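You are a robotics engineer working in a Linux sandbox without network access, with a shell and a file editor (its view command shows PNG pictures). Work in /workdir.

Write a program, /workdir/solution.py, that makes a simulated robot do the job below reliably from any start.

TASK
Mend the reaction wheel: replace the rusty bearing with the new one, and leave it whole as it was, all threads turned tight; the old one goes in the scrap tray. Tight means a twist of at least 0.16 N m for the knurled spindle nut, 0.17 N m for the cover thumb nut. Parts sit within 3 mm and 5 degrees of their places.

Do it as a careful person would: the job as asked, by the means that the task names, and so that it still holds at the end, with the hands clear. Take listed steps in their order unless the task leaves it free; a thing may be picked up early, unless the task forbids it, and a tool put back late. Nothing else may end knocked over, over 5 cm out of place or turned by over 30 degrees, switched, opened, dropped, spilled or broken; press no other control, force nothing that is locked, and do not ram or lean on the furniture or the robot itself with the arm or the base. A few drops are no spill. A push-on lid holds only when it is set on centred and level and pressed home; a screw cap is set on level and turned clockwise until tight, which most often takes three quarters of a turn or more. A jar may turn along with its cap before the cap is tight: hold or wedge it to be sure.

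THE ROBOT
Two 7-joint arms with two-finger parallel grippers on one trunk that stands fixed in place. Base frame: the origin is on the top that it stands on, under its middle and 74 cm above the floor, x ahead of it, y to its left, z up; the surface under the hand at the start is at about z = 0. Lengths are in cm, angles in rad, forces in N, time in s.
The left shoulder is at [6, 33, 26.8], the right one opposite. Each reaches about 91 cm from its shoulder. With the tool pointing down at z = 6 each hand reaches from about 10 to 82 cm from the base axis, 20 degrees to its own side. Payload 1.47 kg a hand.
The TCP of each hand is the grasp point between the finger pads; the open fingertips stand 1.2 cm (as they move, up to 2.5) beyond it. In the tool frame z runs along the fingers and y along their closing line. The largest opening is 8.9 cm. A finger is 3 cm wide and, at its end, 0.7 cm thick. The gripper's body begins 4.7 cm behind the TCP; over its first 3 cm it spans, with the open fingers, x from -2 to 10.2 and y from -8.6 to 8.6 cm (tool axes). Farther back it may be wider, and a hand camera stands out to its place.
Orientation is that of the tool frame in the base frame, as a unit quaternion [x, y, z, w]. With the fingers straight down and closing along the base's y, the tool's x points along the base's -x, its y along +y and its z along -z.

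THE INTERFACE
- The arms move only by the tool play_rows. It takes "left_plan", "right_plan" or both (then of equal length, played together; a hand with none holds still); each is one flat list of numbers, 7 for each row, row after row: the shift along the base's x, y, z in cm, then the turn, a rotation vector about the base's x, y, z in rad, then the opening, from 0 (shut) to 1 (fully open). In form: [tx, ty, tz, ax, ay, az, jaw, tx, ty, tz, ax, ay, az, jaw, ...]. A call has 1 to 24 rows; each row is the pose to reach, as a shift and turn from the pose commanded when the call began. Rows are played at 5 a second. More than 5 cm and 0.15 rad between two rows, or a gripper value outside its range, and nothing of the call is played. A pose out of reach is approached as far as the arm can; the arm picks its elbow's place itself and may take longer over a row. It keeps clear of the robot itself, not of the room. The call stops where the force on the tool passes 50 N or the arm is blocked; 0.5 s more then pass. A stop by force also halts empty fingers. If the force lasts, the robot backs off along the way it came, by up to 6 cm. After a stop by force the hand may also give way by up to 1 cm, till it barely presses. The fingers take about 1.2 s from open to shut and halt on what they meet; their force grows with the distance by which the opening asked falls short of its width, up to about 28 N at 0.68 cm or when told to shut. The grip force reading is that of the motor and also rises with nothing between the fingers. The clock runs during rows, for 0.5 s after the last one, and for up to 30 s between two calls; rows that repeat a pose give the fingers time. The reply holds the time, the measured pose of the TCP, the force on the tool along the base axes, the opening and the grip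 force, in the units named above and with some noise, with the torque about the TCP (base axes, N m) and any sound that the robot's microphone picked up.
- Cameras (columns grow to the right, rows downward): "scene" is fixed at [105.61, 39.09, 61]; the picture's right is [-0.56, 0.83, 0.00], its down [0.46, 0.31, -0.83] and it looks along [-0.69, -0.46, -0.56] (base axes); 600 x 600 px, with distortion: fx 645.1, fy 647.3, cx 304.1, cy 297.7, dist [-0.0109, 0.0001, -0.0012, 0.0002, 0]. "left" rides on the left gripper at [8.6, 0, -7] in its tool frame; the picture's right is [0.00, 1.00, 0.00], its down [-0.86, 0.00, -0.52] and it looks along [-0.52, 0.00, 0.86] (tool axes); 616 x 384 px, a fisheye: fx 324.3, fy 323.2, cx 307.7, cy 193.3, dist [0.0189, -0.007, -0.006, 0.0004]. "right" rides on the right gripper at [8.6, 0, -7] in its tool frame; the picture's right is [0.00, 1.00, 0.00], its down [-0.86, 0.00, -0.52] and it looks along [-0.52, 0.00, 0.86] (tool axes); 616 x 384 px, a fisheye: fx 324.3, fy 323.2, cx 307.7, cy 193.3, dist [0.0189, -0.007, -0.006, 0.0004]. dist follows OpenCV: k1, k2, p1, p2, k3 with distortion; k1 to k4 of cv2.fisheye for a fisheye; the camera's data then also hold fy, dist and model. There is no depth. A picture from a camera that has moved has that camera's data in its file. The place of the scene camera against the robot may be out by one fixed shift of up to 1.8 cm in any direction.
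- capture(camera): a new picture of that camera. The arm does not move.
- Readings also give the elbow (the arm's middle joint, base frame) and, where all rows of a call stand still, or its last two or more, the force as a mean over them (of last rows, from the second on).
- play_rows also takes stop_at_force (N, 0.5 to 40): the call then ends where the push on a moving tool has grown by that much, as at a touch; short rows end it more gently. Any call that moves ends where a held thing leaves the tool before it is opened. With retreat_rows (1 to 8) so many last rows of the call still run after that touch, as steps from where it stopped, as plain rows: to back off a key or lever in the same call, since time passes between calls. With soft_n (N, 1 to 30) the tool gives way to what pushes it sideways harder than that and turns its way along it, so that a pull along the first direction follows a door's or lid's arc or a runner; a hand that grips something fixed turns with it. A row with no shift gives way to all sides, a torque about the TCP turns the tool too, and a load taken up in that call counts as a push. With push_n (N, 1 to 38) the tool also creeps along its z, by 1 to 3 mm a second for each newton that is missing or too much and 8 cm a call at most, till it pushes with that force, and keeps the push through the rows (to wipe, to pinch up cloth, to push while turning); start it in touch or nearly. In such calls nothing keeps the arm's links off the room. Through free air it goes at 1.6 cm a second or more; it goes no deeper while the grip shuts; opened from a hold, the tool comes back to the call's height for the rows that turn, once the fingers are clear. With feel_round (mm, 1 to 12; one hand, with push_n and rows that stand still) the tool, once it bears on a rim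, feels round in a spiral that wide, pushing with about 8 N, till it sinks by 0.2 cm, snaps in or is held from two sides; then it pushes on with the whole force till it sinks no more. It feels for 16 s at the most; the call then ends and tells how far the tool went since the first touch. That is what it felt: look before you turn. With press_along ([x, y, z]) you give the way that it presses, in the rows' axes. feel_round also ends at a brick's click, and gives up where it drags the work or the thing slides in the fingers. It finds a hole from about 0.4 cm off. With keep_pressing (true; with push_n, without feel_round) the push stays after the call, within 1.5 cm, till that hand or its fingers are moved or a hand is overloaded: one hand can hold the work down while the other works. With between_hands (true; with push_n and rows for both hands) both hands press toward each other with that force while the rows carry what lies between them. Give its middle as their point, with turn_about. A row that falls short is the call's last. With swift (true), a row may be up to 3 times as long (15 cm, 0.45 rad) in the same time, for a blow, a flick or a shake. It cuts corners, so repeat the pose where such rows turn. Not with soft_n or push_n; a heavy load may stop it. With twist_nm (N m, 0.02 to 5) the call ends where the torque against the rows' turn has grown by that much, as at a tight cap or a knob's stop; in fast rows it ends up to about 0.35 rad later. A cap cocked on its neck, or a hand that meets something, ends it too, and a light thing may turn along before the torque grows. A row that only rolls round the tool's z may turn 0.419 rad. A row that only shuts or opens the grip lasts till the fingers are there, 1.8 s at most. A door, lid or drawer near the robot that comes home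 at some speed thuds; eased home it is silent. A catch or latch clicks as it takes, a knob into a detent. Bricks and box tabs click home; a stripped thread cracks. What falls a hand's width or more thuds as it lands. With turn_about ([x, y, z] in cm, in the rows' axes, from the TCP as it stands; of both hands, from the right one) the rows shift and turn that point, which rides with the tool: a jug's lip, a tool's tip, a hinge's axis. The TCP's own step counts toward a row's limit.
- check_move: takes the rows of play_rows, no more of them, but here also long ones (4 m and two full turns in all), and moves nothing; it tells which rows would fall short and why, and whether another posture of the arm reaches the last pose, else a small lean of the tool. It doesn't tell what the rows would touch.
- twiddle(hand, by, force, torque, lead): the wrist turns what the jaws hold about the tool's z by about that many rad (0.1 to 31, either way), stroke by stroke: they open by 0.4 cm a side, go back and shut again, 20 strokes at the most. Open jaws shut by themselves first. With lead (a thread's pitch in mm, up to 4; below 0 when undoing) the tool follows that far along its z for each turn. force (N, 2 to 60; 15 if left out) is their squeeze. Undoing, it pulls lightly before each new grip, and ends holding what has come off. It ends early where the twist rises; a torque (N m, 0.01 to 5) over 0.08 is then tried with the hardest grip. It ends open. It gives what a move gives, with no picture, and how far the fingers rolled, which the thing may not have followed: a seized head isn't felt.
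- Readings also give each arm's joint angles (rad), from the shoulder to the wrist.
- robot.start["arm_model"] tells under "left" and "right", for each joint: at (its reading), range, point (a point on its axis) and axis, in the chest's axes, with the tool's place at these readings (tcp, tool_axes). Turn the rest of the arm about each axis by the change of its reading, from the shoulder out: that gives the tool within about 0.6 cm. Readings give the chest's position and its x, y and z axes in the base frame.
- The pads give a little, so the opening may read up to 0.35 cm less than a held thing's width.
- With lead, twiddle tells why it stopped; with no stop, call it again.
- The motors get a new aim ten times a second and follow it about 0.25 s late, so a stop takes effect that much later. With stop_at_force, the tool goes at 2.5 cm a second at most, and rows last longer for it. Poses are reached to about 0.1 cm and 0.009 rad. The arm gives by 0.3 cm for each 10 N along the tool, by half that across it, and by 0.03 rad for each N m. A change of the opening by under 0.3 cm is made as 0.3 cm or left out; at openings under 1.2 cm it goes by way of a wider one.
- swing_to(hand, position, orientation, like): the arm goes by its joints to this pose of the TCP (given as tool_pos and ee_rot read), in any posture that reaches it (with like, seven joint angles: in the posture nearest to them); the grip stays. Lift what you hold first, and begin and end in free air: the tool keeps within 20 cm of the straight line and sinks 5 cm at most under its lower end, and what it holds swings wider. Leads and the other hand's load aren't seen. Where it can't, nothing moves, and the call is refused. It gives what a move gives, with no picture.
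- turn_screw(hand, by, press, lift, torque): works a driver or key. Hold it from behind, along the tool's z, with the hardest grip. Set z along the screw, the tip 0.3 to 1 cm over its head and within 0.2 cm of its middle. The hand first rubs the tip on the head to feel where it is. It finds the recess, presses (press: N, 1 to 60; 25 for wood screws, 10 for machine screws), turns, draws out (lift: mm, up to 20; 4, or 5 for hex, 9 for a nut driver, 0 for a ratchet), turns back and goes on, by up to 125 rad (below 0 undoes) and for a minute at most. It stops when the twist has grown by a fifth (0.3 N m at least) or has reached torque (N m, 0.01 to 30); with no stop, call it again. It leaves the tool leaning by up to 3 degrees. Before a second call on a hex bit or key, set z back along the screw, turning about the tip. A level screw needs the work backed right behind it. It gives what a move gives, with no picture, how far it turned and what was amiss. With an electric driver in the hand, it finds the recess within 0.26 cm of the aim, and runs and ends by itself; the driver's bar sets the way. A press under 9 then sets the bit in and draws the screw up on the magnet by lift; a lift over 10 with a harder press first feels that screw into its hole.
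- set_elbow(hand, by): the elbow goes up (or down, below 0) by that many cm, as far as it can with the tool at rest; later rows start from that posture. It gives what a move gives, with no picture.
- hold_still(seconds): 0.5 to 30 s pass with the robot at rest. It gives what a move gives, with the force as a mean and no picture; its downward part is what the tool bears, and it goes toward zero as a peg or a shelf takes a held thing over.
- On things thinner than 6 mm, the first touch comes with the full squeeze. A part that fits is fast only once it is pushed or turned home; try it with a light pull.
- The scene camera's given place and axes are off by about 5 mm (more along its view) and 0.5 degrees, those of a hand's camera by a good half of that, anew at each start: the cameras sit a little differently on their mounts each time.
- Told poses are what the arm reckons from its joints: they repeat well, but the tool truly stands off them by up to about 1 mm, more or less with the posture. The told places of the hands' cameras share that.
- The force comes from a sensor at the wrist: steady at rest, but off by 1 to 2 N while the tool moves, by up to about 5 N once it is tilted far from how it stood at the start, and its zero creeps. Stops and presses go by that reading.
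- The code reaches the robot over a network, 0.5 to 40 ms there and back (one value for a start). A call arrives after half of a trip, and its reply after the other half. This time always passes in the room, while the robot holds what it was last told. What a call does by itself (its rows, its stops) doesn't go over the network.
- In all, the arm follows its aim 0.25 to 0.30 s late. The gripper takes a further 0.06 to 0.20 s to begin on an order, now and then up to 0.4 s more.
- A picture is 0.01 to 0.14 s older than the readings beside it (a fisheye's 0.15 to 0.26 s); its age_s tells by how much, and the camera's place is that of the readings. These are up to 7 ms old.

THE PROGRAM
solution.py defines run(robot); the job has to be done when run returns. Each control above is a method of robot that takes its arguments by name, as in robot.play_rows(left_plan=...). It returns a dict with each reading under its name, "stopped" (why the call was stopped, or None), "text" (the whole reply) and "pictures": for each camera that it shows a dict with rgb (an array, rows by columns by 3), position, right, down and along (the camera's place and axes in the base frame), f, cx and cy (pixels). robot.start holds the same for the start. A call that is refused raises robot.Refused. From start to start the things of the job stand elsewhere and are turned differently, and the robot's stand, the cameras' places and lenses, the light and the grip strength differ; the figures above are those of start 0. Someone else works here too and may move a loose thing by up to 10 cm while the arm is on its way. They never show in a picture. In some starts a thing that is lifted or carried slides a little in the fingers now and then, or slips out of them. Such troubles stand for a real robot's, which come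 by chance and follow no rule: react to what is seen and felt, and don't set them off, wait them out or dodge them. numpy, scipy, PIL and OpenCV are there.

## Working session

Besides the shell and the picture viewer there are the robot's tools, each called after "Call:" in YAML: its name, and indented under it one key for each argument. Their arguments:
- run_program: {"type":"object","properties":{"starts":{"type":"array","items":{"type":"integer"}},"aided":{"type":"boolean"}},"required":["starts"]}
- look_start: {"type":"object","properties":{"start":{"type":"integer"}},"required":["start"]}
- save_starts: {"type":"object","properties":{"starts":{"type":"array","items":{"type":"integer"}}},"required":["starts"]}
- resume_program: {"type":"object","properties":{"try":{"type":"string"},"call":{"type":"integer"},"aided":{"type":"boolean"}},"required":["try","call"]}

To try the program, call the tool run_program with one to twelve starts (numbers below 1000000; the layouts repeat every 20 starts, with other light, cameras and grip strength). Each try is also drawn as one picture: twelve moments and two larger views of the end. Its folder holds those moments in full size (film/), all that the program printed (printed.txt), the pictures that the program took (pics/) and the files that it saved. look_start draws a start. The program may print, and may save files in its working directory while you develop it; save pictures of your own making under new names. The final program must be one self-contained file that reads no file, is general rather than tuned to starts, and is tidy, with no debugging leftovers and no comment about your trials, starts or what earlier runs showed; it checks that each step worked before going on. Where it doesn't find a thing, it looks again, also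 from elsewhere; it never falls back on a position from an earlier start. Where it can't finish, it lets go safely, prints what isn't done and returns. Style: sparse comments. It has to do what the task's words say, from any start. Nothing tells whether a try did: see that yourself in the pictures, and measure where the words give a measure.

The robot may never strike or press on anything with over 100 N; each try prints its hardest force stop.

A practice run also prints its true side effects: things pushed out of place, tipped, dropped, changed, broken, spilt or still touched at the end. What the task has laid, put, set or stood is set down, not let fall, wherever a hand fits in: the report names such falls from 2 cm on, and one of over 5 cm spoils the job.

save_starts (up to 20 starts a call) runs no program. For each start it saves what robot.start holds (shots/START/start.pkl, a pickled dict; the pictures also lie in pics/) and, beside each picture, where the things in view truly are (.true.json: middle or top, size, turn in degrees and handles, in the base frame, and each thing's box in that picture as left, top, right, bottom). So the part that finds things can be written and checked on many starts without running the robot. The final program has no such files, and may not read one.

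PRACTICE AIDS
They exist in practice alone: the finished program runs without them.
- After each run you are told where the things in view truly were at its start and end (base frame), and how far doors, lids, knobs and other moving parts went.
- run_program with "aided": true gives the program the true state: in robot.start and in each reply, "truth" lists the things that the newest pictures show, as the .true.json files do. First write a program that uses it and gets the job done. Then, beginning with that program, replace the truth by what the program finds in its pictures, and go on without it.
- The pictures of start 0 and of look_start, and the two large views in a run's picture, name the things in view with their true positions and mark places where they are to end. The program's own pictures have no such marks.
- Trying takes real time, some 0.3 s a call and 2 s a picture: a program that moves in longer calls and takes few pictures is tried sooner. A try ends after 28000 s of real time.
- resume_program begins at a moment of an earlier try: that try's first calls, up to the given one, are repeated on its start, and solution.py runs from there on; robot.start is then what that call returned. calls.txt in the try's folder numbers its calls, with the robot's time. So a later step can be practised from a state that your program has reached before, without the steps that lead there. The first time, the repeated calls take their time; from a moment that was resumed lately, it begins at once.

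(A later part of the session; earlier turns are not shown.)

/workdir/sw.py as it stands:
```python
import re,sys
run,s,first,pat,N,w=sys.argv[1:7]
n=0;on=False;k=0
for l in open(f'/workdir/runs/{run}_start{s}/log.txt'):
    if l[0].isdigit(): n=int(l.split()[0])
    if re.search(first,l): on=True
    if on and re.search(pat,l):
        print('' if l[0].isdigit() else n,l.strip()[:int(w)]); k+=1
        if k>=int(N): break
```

Call:
run_program:
  starts: [340,341,342,343,344,345,346,347,349,350,355,356]
  aided: true

```text
start 340: the program ran to its end; ended at 1738 s after 1061 calls; force stops 0; side effects: none; picture: runs/046_start340/film.png
truly, at the start (base frame, cm): new bearing middle [66.8, 2.5, 0.7], turned -43.0 degrees; domed wheel cover middle [55.5, 3.7, 6.9], turned -180.0 degrees; cover thumb nut middle [62.3, 3.7, 6.6], turned -180.0 degrees; cover thumb nut middle [48.7, 3.7, 6.6], turned -180.0 degrees; scrap top [29.2, -13.7, 0.4], turned -144.0 degrees; leaflet middle [65.1, -21.0, 13.3], turned -167.0 degrees; scrap tray middle [29.2, -13.7, 1.3], turned -144.0 degrees
truly, at the end (base frame, cm): domed wheel cover middle [55.5, 3.8, 6.9], turned -180.0 degrees; cover thumb nut middle [62.3, 3.7, 6.6], turned -10.0 degrees; cover thumb nut middle [48.7, 3.7, 6.6], turned 15.0 degrees; rusty bearing middle [29.0, -13.5, 1.1], turned 147.0 degrees; scrap top [29.2, -13.7, 0.4], turned -144.0 degrees; wiring chart middle [55.5, -53.6, 13.3], turned 0.0 degrees
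the thumb nut slipped out of the fingers
the thumb nut slipped out of the fingers
the spindle nut slipped out of the fingers
the flywheel slipped out of the fingers
the rusty bearing slipped out of the fingers
the new bearing slipped out of the fingers
the flywheel slipped out of the fingers
the thumb nut slipped out of the fingers
the thumb nut slipped out of the fingers
The wheel is mended and the rusty bearing lies in the tray.

start 341: the program ran to its end; ended at 752 s after 470 calls; force stops 0; side effects: rw nut0 on the floor; picture: runs/046_start341/film.png
truly, at the start (base frame, cm): new bearing middle [54.2, 34.7, 0.7], turned 31.0 degrees; domed wheel cover middle [29.6, 20.6, 6.9], turned -135.0 degrees; cover thumb nut middle [34.4, 25.5, 6.6], turned -135.0 degrees; cover thumb nut middle [24.7, 15.8, 6.6], turned -135.0 degrees; scrap top [14.6, -3.8, 0.4], turned -162.0 degrees; leaflet middle [52.5, 10.0, 13.3], turned -127.0 degrees; wiring chart middle [70.1, -19.9, 13.3], turned 45.0 degrees; scrap tray middle [14.6, -3.8, 1.3], turned -162.0 degrees
truly, at the end (base frame, cm): new bearing middle [54.2, 34.7, 0.7], turned 31.0 degrees; domed wheel cover middle [29.6, 20.6, 6.9], turned -135.0 degrees; cover thumb nut middle [41.0, 32.1, 1.0], turned -118.0 degrees; scrap top [14.6, -3.8, 0.4], turned -162.0 degrees
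the thumb nut slipped out of the fingers
the thumb nut was not found
the thumb nut was not found
the thumb nut was not found
Stopped: giving up on the thumb nut. Not done: take off the thumb nut; take off the cover; take off the spindle nut; take off the flywheel; lay the rusty bearing in the tray; fit the new bearing; fit the flywheel; fit the spindle nut; fit the cover; fit the thumb nut; fit the thumb nut; check that the first thumb nut is still tight.

start 342: the program ran to its end; ended at 1433 s after 846 calls; force stops 0; side effects: none; picture: runs/046_start342/film.png
truly, at the start (base frame, cm): new bearing middle [25.8, 5.3, 0.7], turned 6.0 degrees; domed wheel cover middle [44.5, -3.7, 6.9], turned 0.0 degrees; cover thumb nut middle [37.7, -3.7, 6.6], turned 0.0 degrees; cover thumb nut middle [51.3, -3.7, 6.6], turned 0.0 degrees; scrap top [76.0, -8.7, 0.4], turned 1.0 degrees; leaflet middle [56.4, 26.5, 13.3], turned -4.0 degrees; wiring chart middle [44.5, 53.6, 13.3], turned 180.0 degrees
truly, at the end (base frame, cm): new bearing middle [44.5, -3.7, 3.7], turned -18.0 degrees; domed wheel cover middle [44.6, -3.7, 6.9], turned 0.0 degrees; cover thumb nut middle [37.7, -3.7, 6.6], turned -73.0 degrees; cover thumb nut middle [51.3, -3.7, 6.6], turned -139.0 degrees; rusty bearing middle [75.8, -8.7, 1.1], turned -38.0 degrees; scrap top [76.0, -8.7, 0.4], turned 1.0 degrees; wiring chart middle [44.5, 53.6, 13.3], turned 180.0 degrees
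the thumb nut slipped out of the fingers
the cover slipped out of the fingers
the new bearing slipped out of the fingers
the flywheel slipped out of the fingers
the spindle nut slipped out of the fingers
the thumb nut slipped out of the fingers
the thumb nut slipped out of the fingers
The wheel is mended and the rusty bearing lies in the tray.

start 343: the program ran to its end; ended at 1835 s after 1148 calls; force stops 0; side effects: none; picture: runs/046_start343/film.png
truly, at the start (base frame, cm): new bearing middle [21.1, 26.2, 0.7], turned -132.0 degrees; domed wheel cover middle [21.3, 10.5, 6.9], turned -90.0 degrees; cover thumb nut middle [21.3, 17.3, 6.6], turned -90.0 degrees; cover thumb nut middle [21.3, 3.7, 6.6], turned -90.0 degrees; scrap top [18.8, -22.1, 0.4], turned -84.0 degrees; leaflet middle [51.4, 1.7, 13.3], turned -92.0 degrees; wiring chart middle [78.6, 10.5, 13.3], turned 90.0 degrees
truly, at the end (base frame, cm): new bearing middle [21.3, 10.5, 3.7], turned -123.0 degrees; brass flywheel middle [21.3, 10.5, 4.7], turned -93.0 degrees; domed wheel cover middle [21.2, 10.4, 6.9], turned -90.0 degrees; knurled spindle nut middle [21.3, 10.5, 7.0], turned -41.0 degrees; cover thumb nut middle [21.3, 17.3, 6.6], turned 163.0 degrees; cover thumb nut middle [21.3, 3.7, 6.6], turned -88.0 degrees; rusty bearing middle [18.5, -22.3, 1.1], turned -158.0 degrees; scrap top [18.8, -22.1, 0.4], turned -84.0 degrees
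the thumb nut slipped out of the fingers
the cover slipped out of the fingers
the cover slipped out of the fingers
the spindle nut slipped out of the fingers
the flywheel slipped out of the fingers
the flywheel slipped out of the fingers
the spindle nut slipped out of the fingers
the right arm met something
the thumb nut slipped out of the fingers
the right arm met something
the thumb nut slipped out of the fingers
The wheel is mended and the rusty bearing lies in the tray.

start 344: the program ran to its end; ended at 1249 s after 712 calls; force stops 0; side effects: none; picture: runs/046_start344/film.png
truly, at the start (base frame, cm): new bearing middle [35.6, 26.0, 0.7], turned -25.0 degrees; domed wheel cover middle [29.6, 13.6, 6.9], turned -135.0 degrees; cover thumb nut middle [34.4, 18.4, 6.6], turned -135.0 degrees; cover thumb nut middle [24.7, 8.8, 6.6], turned -135.0 degrees; scrap top [17.0, -7.5, 0.4], turned -158.0 degrees; leaflet middle [51.5, 1.9, 13.3], turned -137.0 degrees; wiring chart middle [70.1, -27.0, 13.3], turned 45.0 degrees; scrap tray middle [17.0, -7.5, 1.3], turned -158.0 degrees
truly, at the end (base frame, cm): domed wheel cover middle [29.6, 13.6, 6.9], turned -135.0 degrees; cover thumb nut middle [34.4, 18.4, 6.6], turned -53.0 degrees; cover thumb nut middle [24.7, 8.8, 6.6], turned -32.0 degrees; rusty bearing middle [17.0, -7.4, 1.1], turned -155.0 degrees; scrap top [17.1, -7.5, 0.4], turned -158.0 degrees
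the cover slipped out of the fingers
the spindle nut slipped out of the fingers
the rusty bearing slipped out of the fingers
the flywheel slipped out of the fingers
the cover slipped out of the fingers
The wheel is mended and the rusty bearing lies in the tray.

start 345: the program ran to its end; ended at 911 s after 594 calls; force stops 0; side effects: none; picture: runs/046_start345/film.png
truly, at the start (base frame, cm): new bearing middle [36.8, 18.9, 0.7], turned -25.0 degrees; domed wheel cover middle [26.3, 15.5, 6.9], turned -90.0 degrees; cover thumb nut middle [26.3, 22.3, 6.6], turned -90.0 degrees; cover thumb nut middle [26.3, 8.7, 6.6], turned -90.0 degrees; scrap top [23.4, -18.5, 0.4], turned -62.0 degrees; leaflet middle [54.5, 20.7, 13.3], turned -94.0 degrees; scrap tray middle [23.4, -18.5, 1.3], turned -62.0 degrees
truly, at the end (base frame, cm): new bearing middle [36.8, 18.9, 0.7], turned -25.0 degrees; domed wheel cover middle [26.3, 15.5, 6.9], turned -90.0 degrees; cover thumb nut middle [28.8, -1.5, 1.0], turned -11.0 degrees; scrap top [23.4, -18.5, 0.4], turned -62.0 degrees
the thumb nut slipped out of the fingers
the thumb nut slipped out of the fingers
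the thumb nut was not found
the thumb nut was not found
the thumb nut was not found
Stopped: giving up on the thumb nut. Not done: take off the thumb nut; take off the cover; take off the spindle nut; take off the flywheel; lay the rusty bearing in the tray; fit the new bearing; fit the flywheel; fit the spindle nut; fit the cover; fit the thumb nut; fit the thumb nut; check that the first thumb nut is still tight.

start 346: the program ran to its end; ended at 1956 s after 1227 calls; force stops 0; side effects: none; picture: runs/046_start346/film.png
truly, at the start (base frame, cm): new bearing middle [47.2, 33.7, 0.7], turned 105.0 degrees; domed wheel cover middle [33.1, 17.1, 6.9], turned -135.0 degrees; cover thumb nut middle [37.9, 21.9, 6.6], turned -135.0 degrees; cover thumb nut middle [28.3, 12.3, 6.6], turned -135.0 degrees; scrap top [20.6, -3.9, 0.4], turned -75.0 degrees; leaflet middle [45.9, -7.7, 13.3], turned -133.0 degrees; scrap tray middle [20.6, -3.9, 1.3], turned -75.0 degrees
truly, at the end (base frame, cm): domed wheel cover middle [33.1, 17.2, 6.9], turned -135.0 degrees; cover thumb nut middle [37.9, 21.9, 6.6], turned 55.0 degrees; cover thumb nut middle [28.3, 12.3, 6.6], turned -6.0 degrees; rusty bearing middle [20.7, -3.8, 1.1], turned -87.0 degrees; scrap top [20.6, -3.9, 0.4], turned -75.0 degrees
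the thumb nut slipped out of the fingers
the thumb nut slipped out of the fingers
the cover slipped out of the fingers
the spindle nut slipped out of the fingers
the new bearing does not stay where it is seen
the new bearing does not stay where it is seen
the new bearing slipped out of the fingers
the flywheel slipped out of the fingers
the spindle nut slipped out of the fingers
the thumb nut slipped out of the fingers
The wheel is mended and the rusty bearing lies in the tray.

start 347: the program ran to its end; ended at 1503 s after 882 calls; force stops 0; side effects: rw worn was dropped, not set down; picture: runs/046_start347/film.png
truly, at the start (base frame, cm): new bearing middle [20.0, -13.2, 0.7], turned -2.0 degrees; domed wheel cover middle [8.7, -10.5, 6.9], turned 90.0 degrees; cover thumb nut middle [8.7, -17.3, 6.6], turned 90.0 degrees; cover thumb nut middle [8.7, -3.7, 6.6], turned 90.0 degrees; scrap top [11.4, 12.7, 0.4], turned -145.0 degrees; scrap tray middle [11.4, 12.7, 1.3], turned -145.0 degrees
truly, at the end (base frame, cm): new bearing middle [19.9, -13.1, 0.7], turned -1.0 degrees; brass flywheel middle [30.8, -46.0, 1.6], turned -7.0 degrees; domed wheel cover middle [31.8, -22.0, 1.7], turned 23.0 degrees; knurled spindle nut middle [29.7, -8.0, 0.8], turned 179.0 degrees; cover thumb nut middle [22.9, -3.4, 1.2], turned 149.0 degrees; cover thumb nut middle [20.8, 4.6, 1.0], turned 162.0 degrees; rusty bearing middle [9.4, 0.1, 0.7], turned 129.0 degrees; scrap top [11.4, 12.7, 0.4], turned -145.0 degrees
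the thumb nut slipped out of the fingers
the thumb nut slipped out of the fingers
the cover slipped out of the fingers
the spindle nut slipped out of the fingers
the flywheel slipped out of the fingers
the rusty bearing slipped out of the fingers
the fingers missed the rusty bearing
no way to get the hand there
no way to get the hand there
no way to get the hand there
no way to get the hand there
no way to get the hand there
no way to get the hand there
no way to get the hand there
no way to get the hand there
no way to get the hand there
no way to get the hand there
Stopped: giving up on the rusty bearing. Not done: lay the rusty bearing in the tray; fit the new bearing; fit the flywheel; fit the spindle nut; fit the cover; fit the thumb nut; fit the thumb nut; check that the first thumb nut is still tight.

start 349: the program ran to its end; ended at 2213 s after 1469 calls; force stops 0; side effects: rw nut0 on the floor; picture: runs/046_start349/film.png
truly, at the start (base frame, cm): new bearing middle [70.9, -1.9, 0.7], turned -11.0 degrees; domed wheel cover middle [55.5, 3.7, 6.9], turned -180.0 degrees; cover thumb nut middle [62.3, 3.7, 6.6], turned -180.0 degrees; cover thumb nut middle [48.7, 3.7, 6.6], turned -180.0 degrees; scrap top [29.5, -1.1, 0.4], turned -160.0 degrees; leaflet middle [60.1, -19.8, 13.3], turned 177.0 degrees; scrap tray middle [29.5, -1.1, 1.3], turned -160.0 degrees
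truly, at the end (base frame, cm): domed wheel cover middle [55.6, 3.7, 6.9], turned 180.0 degrees; cover thumb nut middle [62.3, 3.7, 6.6], turned 154.0 degrees; rusty bearing middle [29.3, -1.4, 1.1], turned 97.0 degrees; scrap top [29.2, -1.2, 0.4], turned -160.0 degrees; wiring chart middle [55.5, -53.6, 13.3], turned 0.0 degrees
the thumb nut slipped out of the fingers
the thumb nut slipped out of the fingers
the flywheel slipped out of the fingers
the rusty bearing slipped out of the fingers
the new bearing slipped out of the fingers
the spindle nut slipped out of the fingers
the cover slipped out of the fingers
the thumb nut slipped out of the fingers
the fingers missed the thumb nut
the thumb nut was not found
the thumb nut was not found
the thumb nut was not found
Stopped: giving up on the thumb nut. Not done: fit the thumb nut; check that the first thumb nut is still tight.

start 350: the program ran to its end; ended at 1205 s after 812 calls; force stops 0; side effects: rw worn was dropped, not set down; picture: runs/046_start350/film.png
truly, at the start (base frame, cm): new bearing middle [28.5, 40.5, 0.7], turned 24.0 degrees; domed wheel cover middle [21.3, 10.5, 6.9], turned -90.0 degrees; cover thumb nut middle [21.3, 17.3, 6.6], turned -90.0 degrees; cover thumb nut middle [21.3, 3.7, 6.6], turned -90.0 degrees; scrap top [19.1, -22.6, 0.4], turned -78.0 degrees; leaflet middle [48.3, 5.5, 13.3], turned -81.0 degrees
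truly, at the end (base frame, cm): brass flywheel middle [21.3, 10.5, 4.7], turned 122.0 degrees; domed wheel cover middle [42.2, 38.9, 1.7], turned 9.0 degrees; knurled spindle nut middle [50.3, 48.3, 0.8], turned -172.0 degrees; cover thumb nut middle [30.9, -5.6, 1.0], turned 5.0 degrees; cover thumb nut middle [22.8, -7.1, 1.0], turned 123.0 degrees; rusty bearing middle [20.1, -19.3, 1.1], turned -28.0 degrees; scrap top [19.0, -22.7, 0.4], turned -78.0 degrees
the thumb nut slipped out of the fingers
the thumb nut slipped out of the fingers
the spindle nut slipped out of the fingers
the flywheel slipped out of the fingers
the rusty bearing slipped out of the fingers
the new bearing slipped out of the fingers
the spindle nut slipped out of the fingers
something lies where the spindle nut was to go
something lies where the spindle nut was to go
something lies where the spindle nut was to go
something lies where the spindle nut was to go
something lies where the spindle nut was to go
something lies where the spindle nut was to go
something lies where the spindle nut was to go
something lies where the spindle nut was to go
something lies where the spindle nut was to go
something lies where the spindle nut was to go
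something lies where the spindle nut was to go
Stopped: giving up on the spindle nut. Not done: fit the spindle nut; fit the cover; fit the thumb nut; fit the thumb nut; check that the first thumb nut is still tight.
something lies where the spindle nut was to go

start 355: the program ran to its end; ended at 3842 s after 2651 calls; force stops 0; side effects: none; picture: runs/046_start355/film.png
truly, at the start (base frame, cm): new bearing middle [36.5, 14.8, 0.7], turned 29.0 degrees; domed wheel cover middle [45.5, 3.7, 6.9], turned -180.0 degrees; cover thumb nut middle [52.3, 3.7, 6.6], turned -180.0 degrees; cover thumb nut middle [38.7, 3.7, 6.6], turned -180.0 degrees; scrap top [23.2, 9.9, 0.4], turned 160.0 degrees; leaflet middle [55.4, -15.0, 13.3], turned -180.0 degrees; scrap tray middle [23.2, 9.9, 1.3], turned 160.0 degrees
truly, at the end (base frame, cm): new bearing middle [36.8, 16.2, 0.7], turned 30.0 degrees; brass flywheel middle [41.5, 29.1, 1.6], turned -128.0 degrees; domed wheel cover middle [20.0, -8.7, 1.7], turned 109.0 degrees; knurled spindle nut middle [61.1, 14.7, 0.8], turned -127.0 degrees; cover thumb nut middle [53.4, 18.2, 1.0], turned -173.0 degrees; cover thumb nut middle [45.9, 18.3, 1.0], turned -164.0 degrees; rusty bearing middle [29.6, 15.6, 1.9], turned 178.0 degrees; scrap top [29.7, 15.6, 1.2], turned 25.0 degrees; wiring chart middle [45.5, -53.6, 13.3], turned 0.0 degrees
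the cover slipped out of the fingers
the spindle nut slipped out of the fingers
the flywheel slipped out of the fingers
the rusty bearing slipped out of the fingers
the tray does not stay where it is seen
the rusty bearing slipped out of the fingers
the rusty bearing slipped out of the fingers
the new bearing does not stay where it is seen
the new bearing does not stay where it is seen
the new bearing does not stay where it is seen
the new bearing does not stay where it is seen
the new bearing does not stay where it is seen
the new bearing does not stay where it is seen
the new bearing does not stay where it is seen
the new bearing does not stay where it is seen
the new bearing does not stay where it is seen
the new bearing does not stay where it is seen
the new bearing does not stay where it is seen
the new bearing does not stay where it is seen
Stopped: giving up on the new bearing. Not done: fit the new bearing; fit the flywheel; fit the spindle nut; fit the cover; fit the thumb nut; fit the thumb nut; check that the first thumb nut is still tight.

start 356: the program ran to its end; ended at 1375 s after 891 calls; force stops 0; side effects: none; picture: runs/046_start356/film.png
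truly, at the start (base frame, cm): new bearing middle [43.5, 29.0, 0.7], turned -34.0 degrees; domed wheel cover middle [29.6, 13.6, 6.9], turned -135.0 degrees; cover thumb nut middle [34.4, 18.4, 6.6], turned -135.0 degrees; cover thumb nut middle [24.7, 8.8, 6.6], turned -135.0 degrees; scrap top [21.0, -0.3, 0.4], turned 109.0 degrees; leaflet middle [45.9, -5.0, 13.3], turned -130.0 degrees; scrap tray middle [21.0, -0.3, 1.3], turned 109.0 degrees; wiring chart middle [70.1, -27.0, 13.3], turned 45.0 degrees
truly, at the end (base frame, cm): new bearing middle [30.2, 11.6, 4.3], turned -75.0 degrees; brass flywheel middle [57.1, 28.0, 1.6], turned -102.0 degrees; domed wheel cover middle [31.1, 46.1, 1.7], turned -153.0 degrees; knurled spindle nut middle [41.0, 38.0, 0.8], turned -107.0 degrees; cover thumb nut middle [33.9, 31.3, 1.2], turned -177.0 degrees; cover thumb nut middle [44.1, 21.1, 1.0], turned -75.0 degrees; rusty bearing middle [21.2, -0.3, 1.1], turned -76.0 degrees; scrap top [21.0, -0.3, 0.4], turned 109.0 degrees
the thumb nut slipped out of the fingers
the thumb nut slipped out of the fingers
the thumb nut slipped out of the fingers
the flywheel slipped out of the fingers
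the new bearing slipped out of the fingers
the new bearing lay so that the hand could not take it
the new bearing lay so that the hand could not take it
the new bearing lay so that the hand could not take it
the new bearing lay so that the hand could not take it
the new bearing lay so that the hand could not take it
the new bearing lay so that the hand could not take it
the new bearing lay so that the hand could not take it
the new bearing lay so that the hand could not take it
the new bearing lay so that the hand could not take it
the new bearing lay so that the hand could not take it
the new bearing lay so that the hand could not take it
Stopped: giving up on the new bearing. Not done: fit the new bearing; fit the flywheel; fit the spindle nut; fit the cover; fit the thumb nut; fit the thumb nut; check that the first thumb nut is still tight.
```

```bash
cd /workdir; python3 sw.py 046 350 'DROP spindle nut on' 'DROP|fallen|!!!|laid|check_load|close_on|lay_down' 16 190; echo; python3 sw.py 046 355 'DROP rusty' 'DROP|fallen|!!!|laid|sight|check_load|close_on|lay_down|STOP' 30 165
```

```text
637 DROP spindle nut on row 10 at [22.31 7.33 12.45] from wheel 3.2
638 !!! the spindle nut slipped out of the fingers
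652 fallen spindle nut shot 69 n 3 span 16 at [22.20 7.92 6.38] tilt 129 sup 0.51 err [-0.00 -0.18 0.08] yaw -166.0 tilt 129
665 fallen spindle nut shot 72 n 3 span 2.42 at [22.20 7.96 6.33] tilt 128 sup 0.48 err [0.00 -0.14 0.03] yaw -166.0 tilt 129
 675 986 l close_on<pick_up<hold_well<put 2  [22.34 7.96 7.44] h-1.12 l0.006 F[3.9 0.0 0.8] T[0.04 -0.04 -0.08] w2.67 j0.34 e54
 681 994 l lay_down<put_aside<hold_well<p 1  [28.58 -14.45 5.07] h0.39 l0.892 F[-0.2 -2.3 -4.7] T[0.41 -0.47 0.15] w2.67 j2.27 e46
 682 996 l feel_to<lay_down<put_aside<hol 7 stop_=5 [28.59 -14.49 2.73] h0.39 l0.901 F[-0.6 -2.4 -3.9] T[0.42 -0.48 0.17] w2.67 j2.29 e44 STOP stopped in row 7 (left hand): the force on the t
 683 997 l lay_down<put_aside<hold_well<p 2  [28.53 -14.37 6.43] h0.39 l0.901 F[-0.3 -2.4 -4.9] T[0.45 -0.50 0.17] w2.67 j2.25 e46
683 !!! something lies where the spindle nut was to go
 693 1018 l lay_down<put_aside<hold_well<p 1  [33.32 49.05 5.09] h-1.00 l0.900 F[-0.1 -0.2 -3.6] T[-0.28 -0.23 0.02] w2.67 j-2.95 e50
 694 1020 l feel_to<lay_down<put_aside<hol 7 stop_=5 [33.44 49.18 2.74] h-1.00 l0.901 F[0.4 0.3 -2.2] T[-0.28 -0.17 0.00] w2.67 j-3.00 e48 STOP stopped in row 7 (left hand): the force on the 
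 695 1021 l lay_down<put_aside<hold_well<p 2  [33.37 49.04 6.43] h-0.99 l0.900 F[0.2 -0.1 -3.8] T[-0.32 -0.22 -0.01] w2.67 j-2.92 e51
695 !!! something lies where the spindle nut was to go
 704 1035 l lay_down<put_aside<hold_well<p 1  [27.48 27.68 5.10] h-1.78 l0.897 F[-0.2 0.9 0.1] T[-0.03 -0.02 0.09] w2.67 j-2.84 e55
 705 1037 l feel_to<lay_down<put_aside<hol 7 stop_=5 [27.56 27.70 2.73] h-1.78 l0.897 F[0.6 0.7 1.6] T[0.00 -0.02 0.07] w2.67 j-2.88 e55 STOP stopped in row 7 (left hand): the force on the to
 706 1038 l lay_down<put_aside<hold_well<p 2  [27.46 27.64 6.52] h-1.77 l0.896 F[0.1 0.5 0.5] T[0.05 -0.01 0.04] w2.67 j-2.81 e56

466 DROP rusty bearing off row 9 at [27.56 8.44 11.70] from wheel 18.5
467 !!! the rusty bearing slipped out of the fingers
483 fallen rusty bearing shot 74 n 3 span 16 at [19.85 12.89 1.22] tilt 0 sup 0.54 err [0.05 -0.01 0.12] yaw 12.0 tilt 180
496 fallen rusty bearing shot 77 n 3 span 2.48 at [19.79 12.90 1.11] tilt 0 sup 0.56 err [-0.01 0.00 0.01] yaw 12.0 tilt 180
 504 796 l close_on<pick_up<hold_well<scr 2  [20.06 13.62 3.36] h-1.87 l0.349 F[-0.2 -0.3 1.6] T[0.07 -0.15 0.05] w3.48 j-0.92 e53
 509 803 l pause<check_load<put_aside<hol hold  [62.75 23.37 6.49] h-0.17 l0.343 F[-0.5 0.1 -0.7] T[-0.03 -0.03 0.00] w3.48 j0.48 e50
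509 check_load True shot 78 [-0.29 0.00 3.03] lean 0.349 err [-0.01 -0.07 -0.06] yaw 109.0 tilt 180
 511 804 l lay_down<put_aside<hold_well<s 1  [62.75 23.37 6.49] h-0.17 l0.343 F[-0.5 0.1 -0.7] T[-0.02 -0.05 0.01] w3.48 j0.48 e50
 512 806 l feel_to<lay_down<put_aside<hol 7 stop_=5 [62.70 23.27 3.60] h-0.17 l0.346 F[-0.7 0.0 -0.7] T[-0.01 -0.06 0.02] w3.48 j0.68 e48
 513 807 l feel_to<lay_down<put_aside<hol 12 stop_=3.5 [62.82 23.34 3.31] h-0.17 l0.347 F[-0.7 0.5 0.9] T[0.02 -0.17 0.00] w3.48 j0.72 e47 STOP stopped in row 5 (left
 514 808 l set_opening<let_go<lay_down<pu 1  [62.65 23.33 3.29] h-0.17 l0.347 F[-0.7 0.2 0.6] T[-0.02 -0.08 -0.01] w5.08 j0.73 e47
 515 810 l let_go<lay_down<put_aside<hold 7  [62.73 23.30 10.27] h-0.17 l0.347 F[-0.9 0.3 0.7] T[-0.02 -0.08 0.00] w5.08 j0.57 e50
 517 812 l travel<straighten<check_laid<p 5  [62.77 23.33 10.31] h-0.17 l0.002 F[-0.6 -0.2 0.4] T[0.06 -0.05 0.01] w5.08 j0.38 e47
 518 813 l pause<check_laid<put_aside<hol hold  [62.77 23.33 10.32] h-0.17 l0.002 F[-0.2 -0.3 0.5] T[0.05 -0.05 0.01] w5.08 j0.38 e47
518 sight rusty bearing shot 79 span 2.0 at [63.19 23.40 0.01] yaw -0.0 sup 0.71 n 139 err [-0.21 0.10 -0.39] yaw 109.0 tilt 180 BAD
518 laid rusty bearing  tilt 0 err [-0.21 0.10 -0.40] yaw 109.0 tilt 180 BAD
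524 sight rusty bearing shot 80 span 1.5 at [63.17 23.37 0.01] yaw -0.0 sup 0.64 n 139 err [-0.23 0.07 -0.39] yaw 109.0 tilt 180 BAD
 529 822 l close_on<pick_up<hold_well<scr 2  [63.24 23.30 2.80] h-0.17 l0.004 F[-0.3 -0.5 3.3] T[0.25 -0.06 0.02] w3.48 j0.44 e44
549 !!! the tray does not stay where it is seen
 554 842 l travel<scrap 3  [30.83 10.32 13.20] h-1.64 l0.003 F[0.1 -0.4 -0.4] T[0.10 0.02 0.01] w3.44 j-0.35 e51 STOP stopped in row 3 (left hand): the held thing lef
554 !!! the rusty bearing slipped out of the fingers
569 fallen rusty bearing shot 87 n 3 span 16 at [29.93 10.39 1.65] tilt 0 sup 0.55 err [-0.07 -0.01 0.05] yaw 8.0 tilt 171
581 fallen rusty bearing shot 90 n 3 span 2.48 at [29.95 10.42 1.52] tilt 0 sup 0.62 err [-0.05 0.02 -0.08] yaw 8.0 tilt 171
 589 891 l close_on<pick_up<hold_well<scr 2  [29.95 10.39 3.54] h-2.86 l0.004 F[-0.9 0.3 3.7] T[-0.07 -0.26 0.02] w3.44 j-1.41 e51
 598 902 l travel<scrap 12  [31.85 18.28 13.10] h0.44 l0.006 F[-0.3 0.0 -0.5] T[0.02 -0.09 0.01] w3.40 j1.36 e53 STOP stopped in row 8 (left hand): the held thing lef
598 !!! the rusty bearing slipped out of the fingers
613 fallen rusty bearing shot 94 n 3 span 16 at [30.06 15.72 1.95] tilt 0 sup 0.60 err [-0.04 -0.08 0.05] yaw -178.0 tilt 172
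626 fallen rusty bearing shot 97 n 3 span 2.48 at [30.12 15.72 1.97] tilt 0 sup 0.66 err [0.02 -0.08 0.07] yaw -178.0 tilt 172
 634 954 l close_on<pick_up<hold_well<scr 2  [30.15 15.71 4.00] h-0.92 l0.003 F[-0.4 0.1 4.1] T[0.06 -0.18 0.01] w3.24 j-0.33 e56
 644 962 l lay_down<scrap 1  [29.53 15.61 7.14] h-0.94 l0.002 F[-0.3 -0.3 -0.0] T[0.06 -0.07 0.00] w3.24 j-0.35 e56
```

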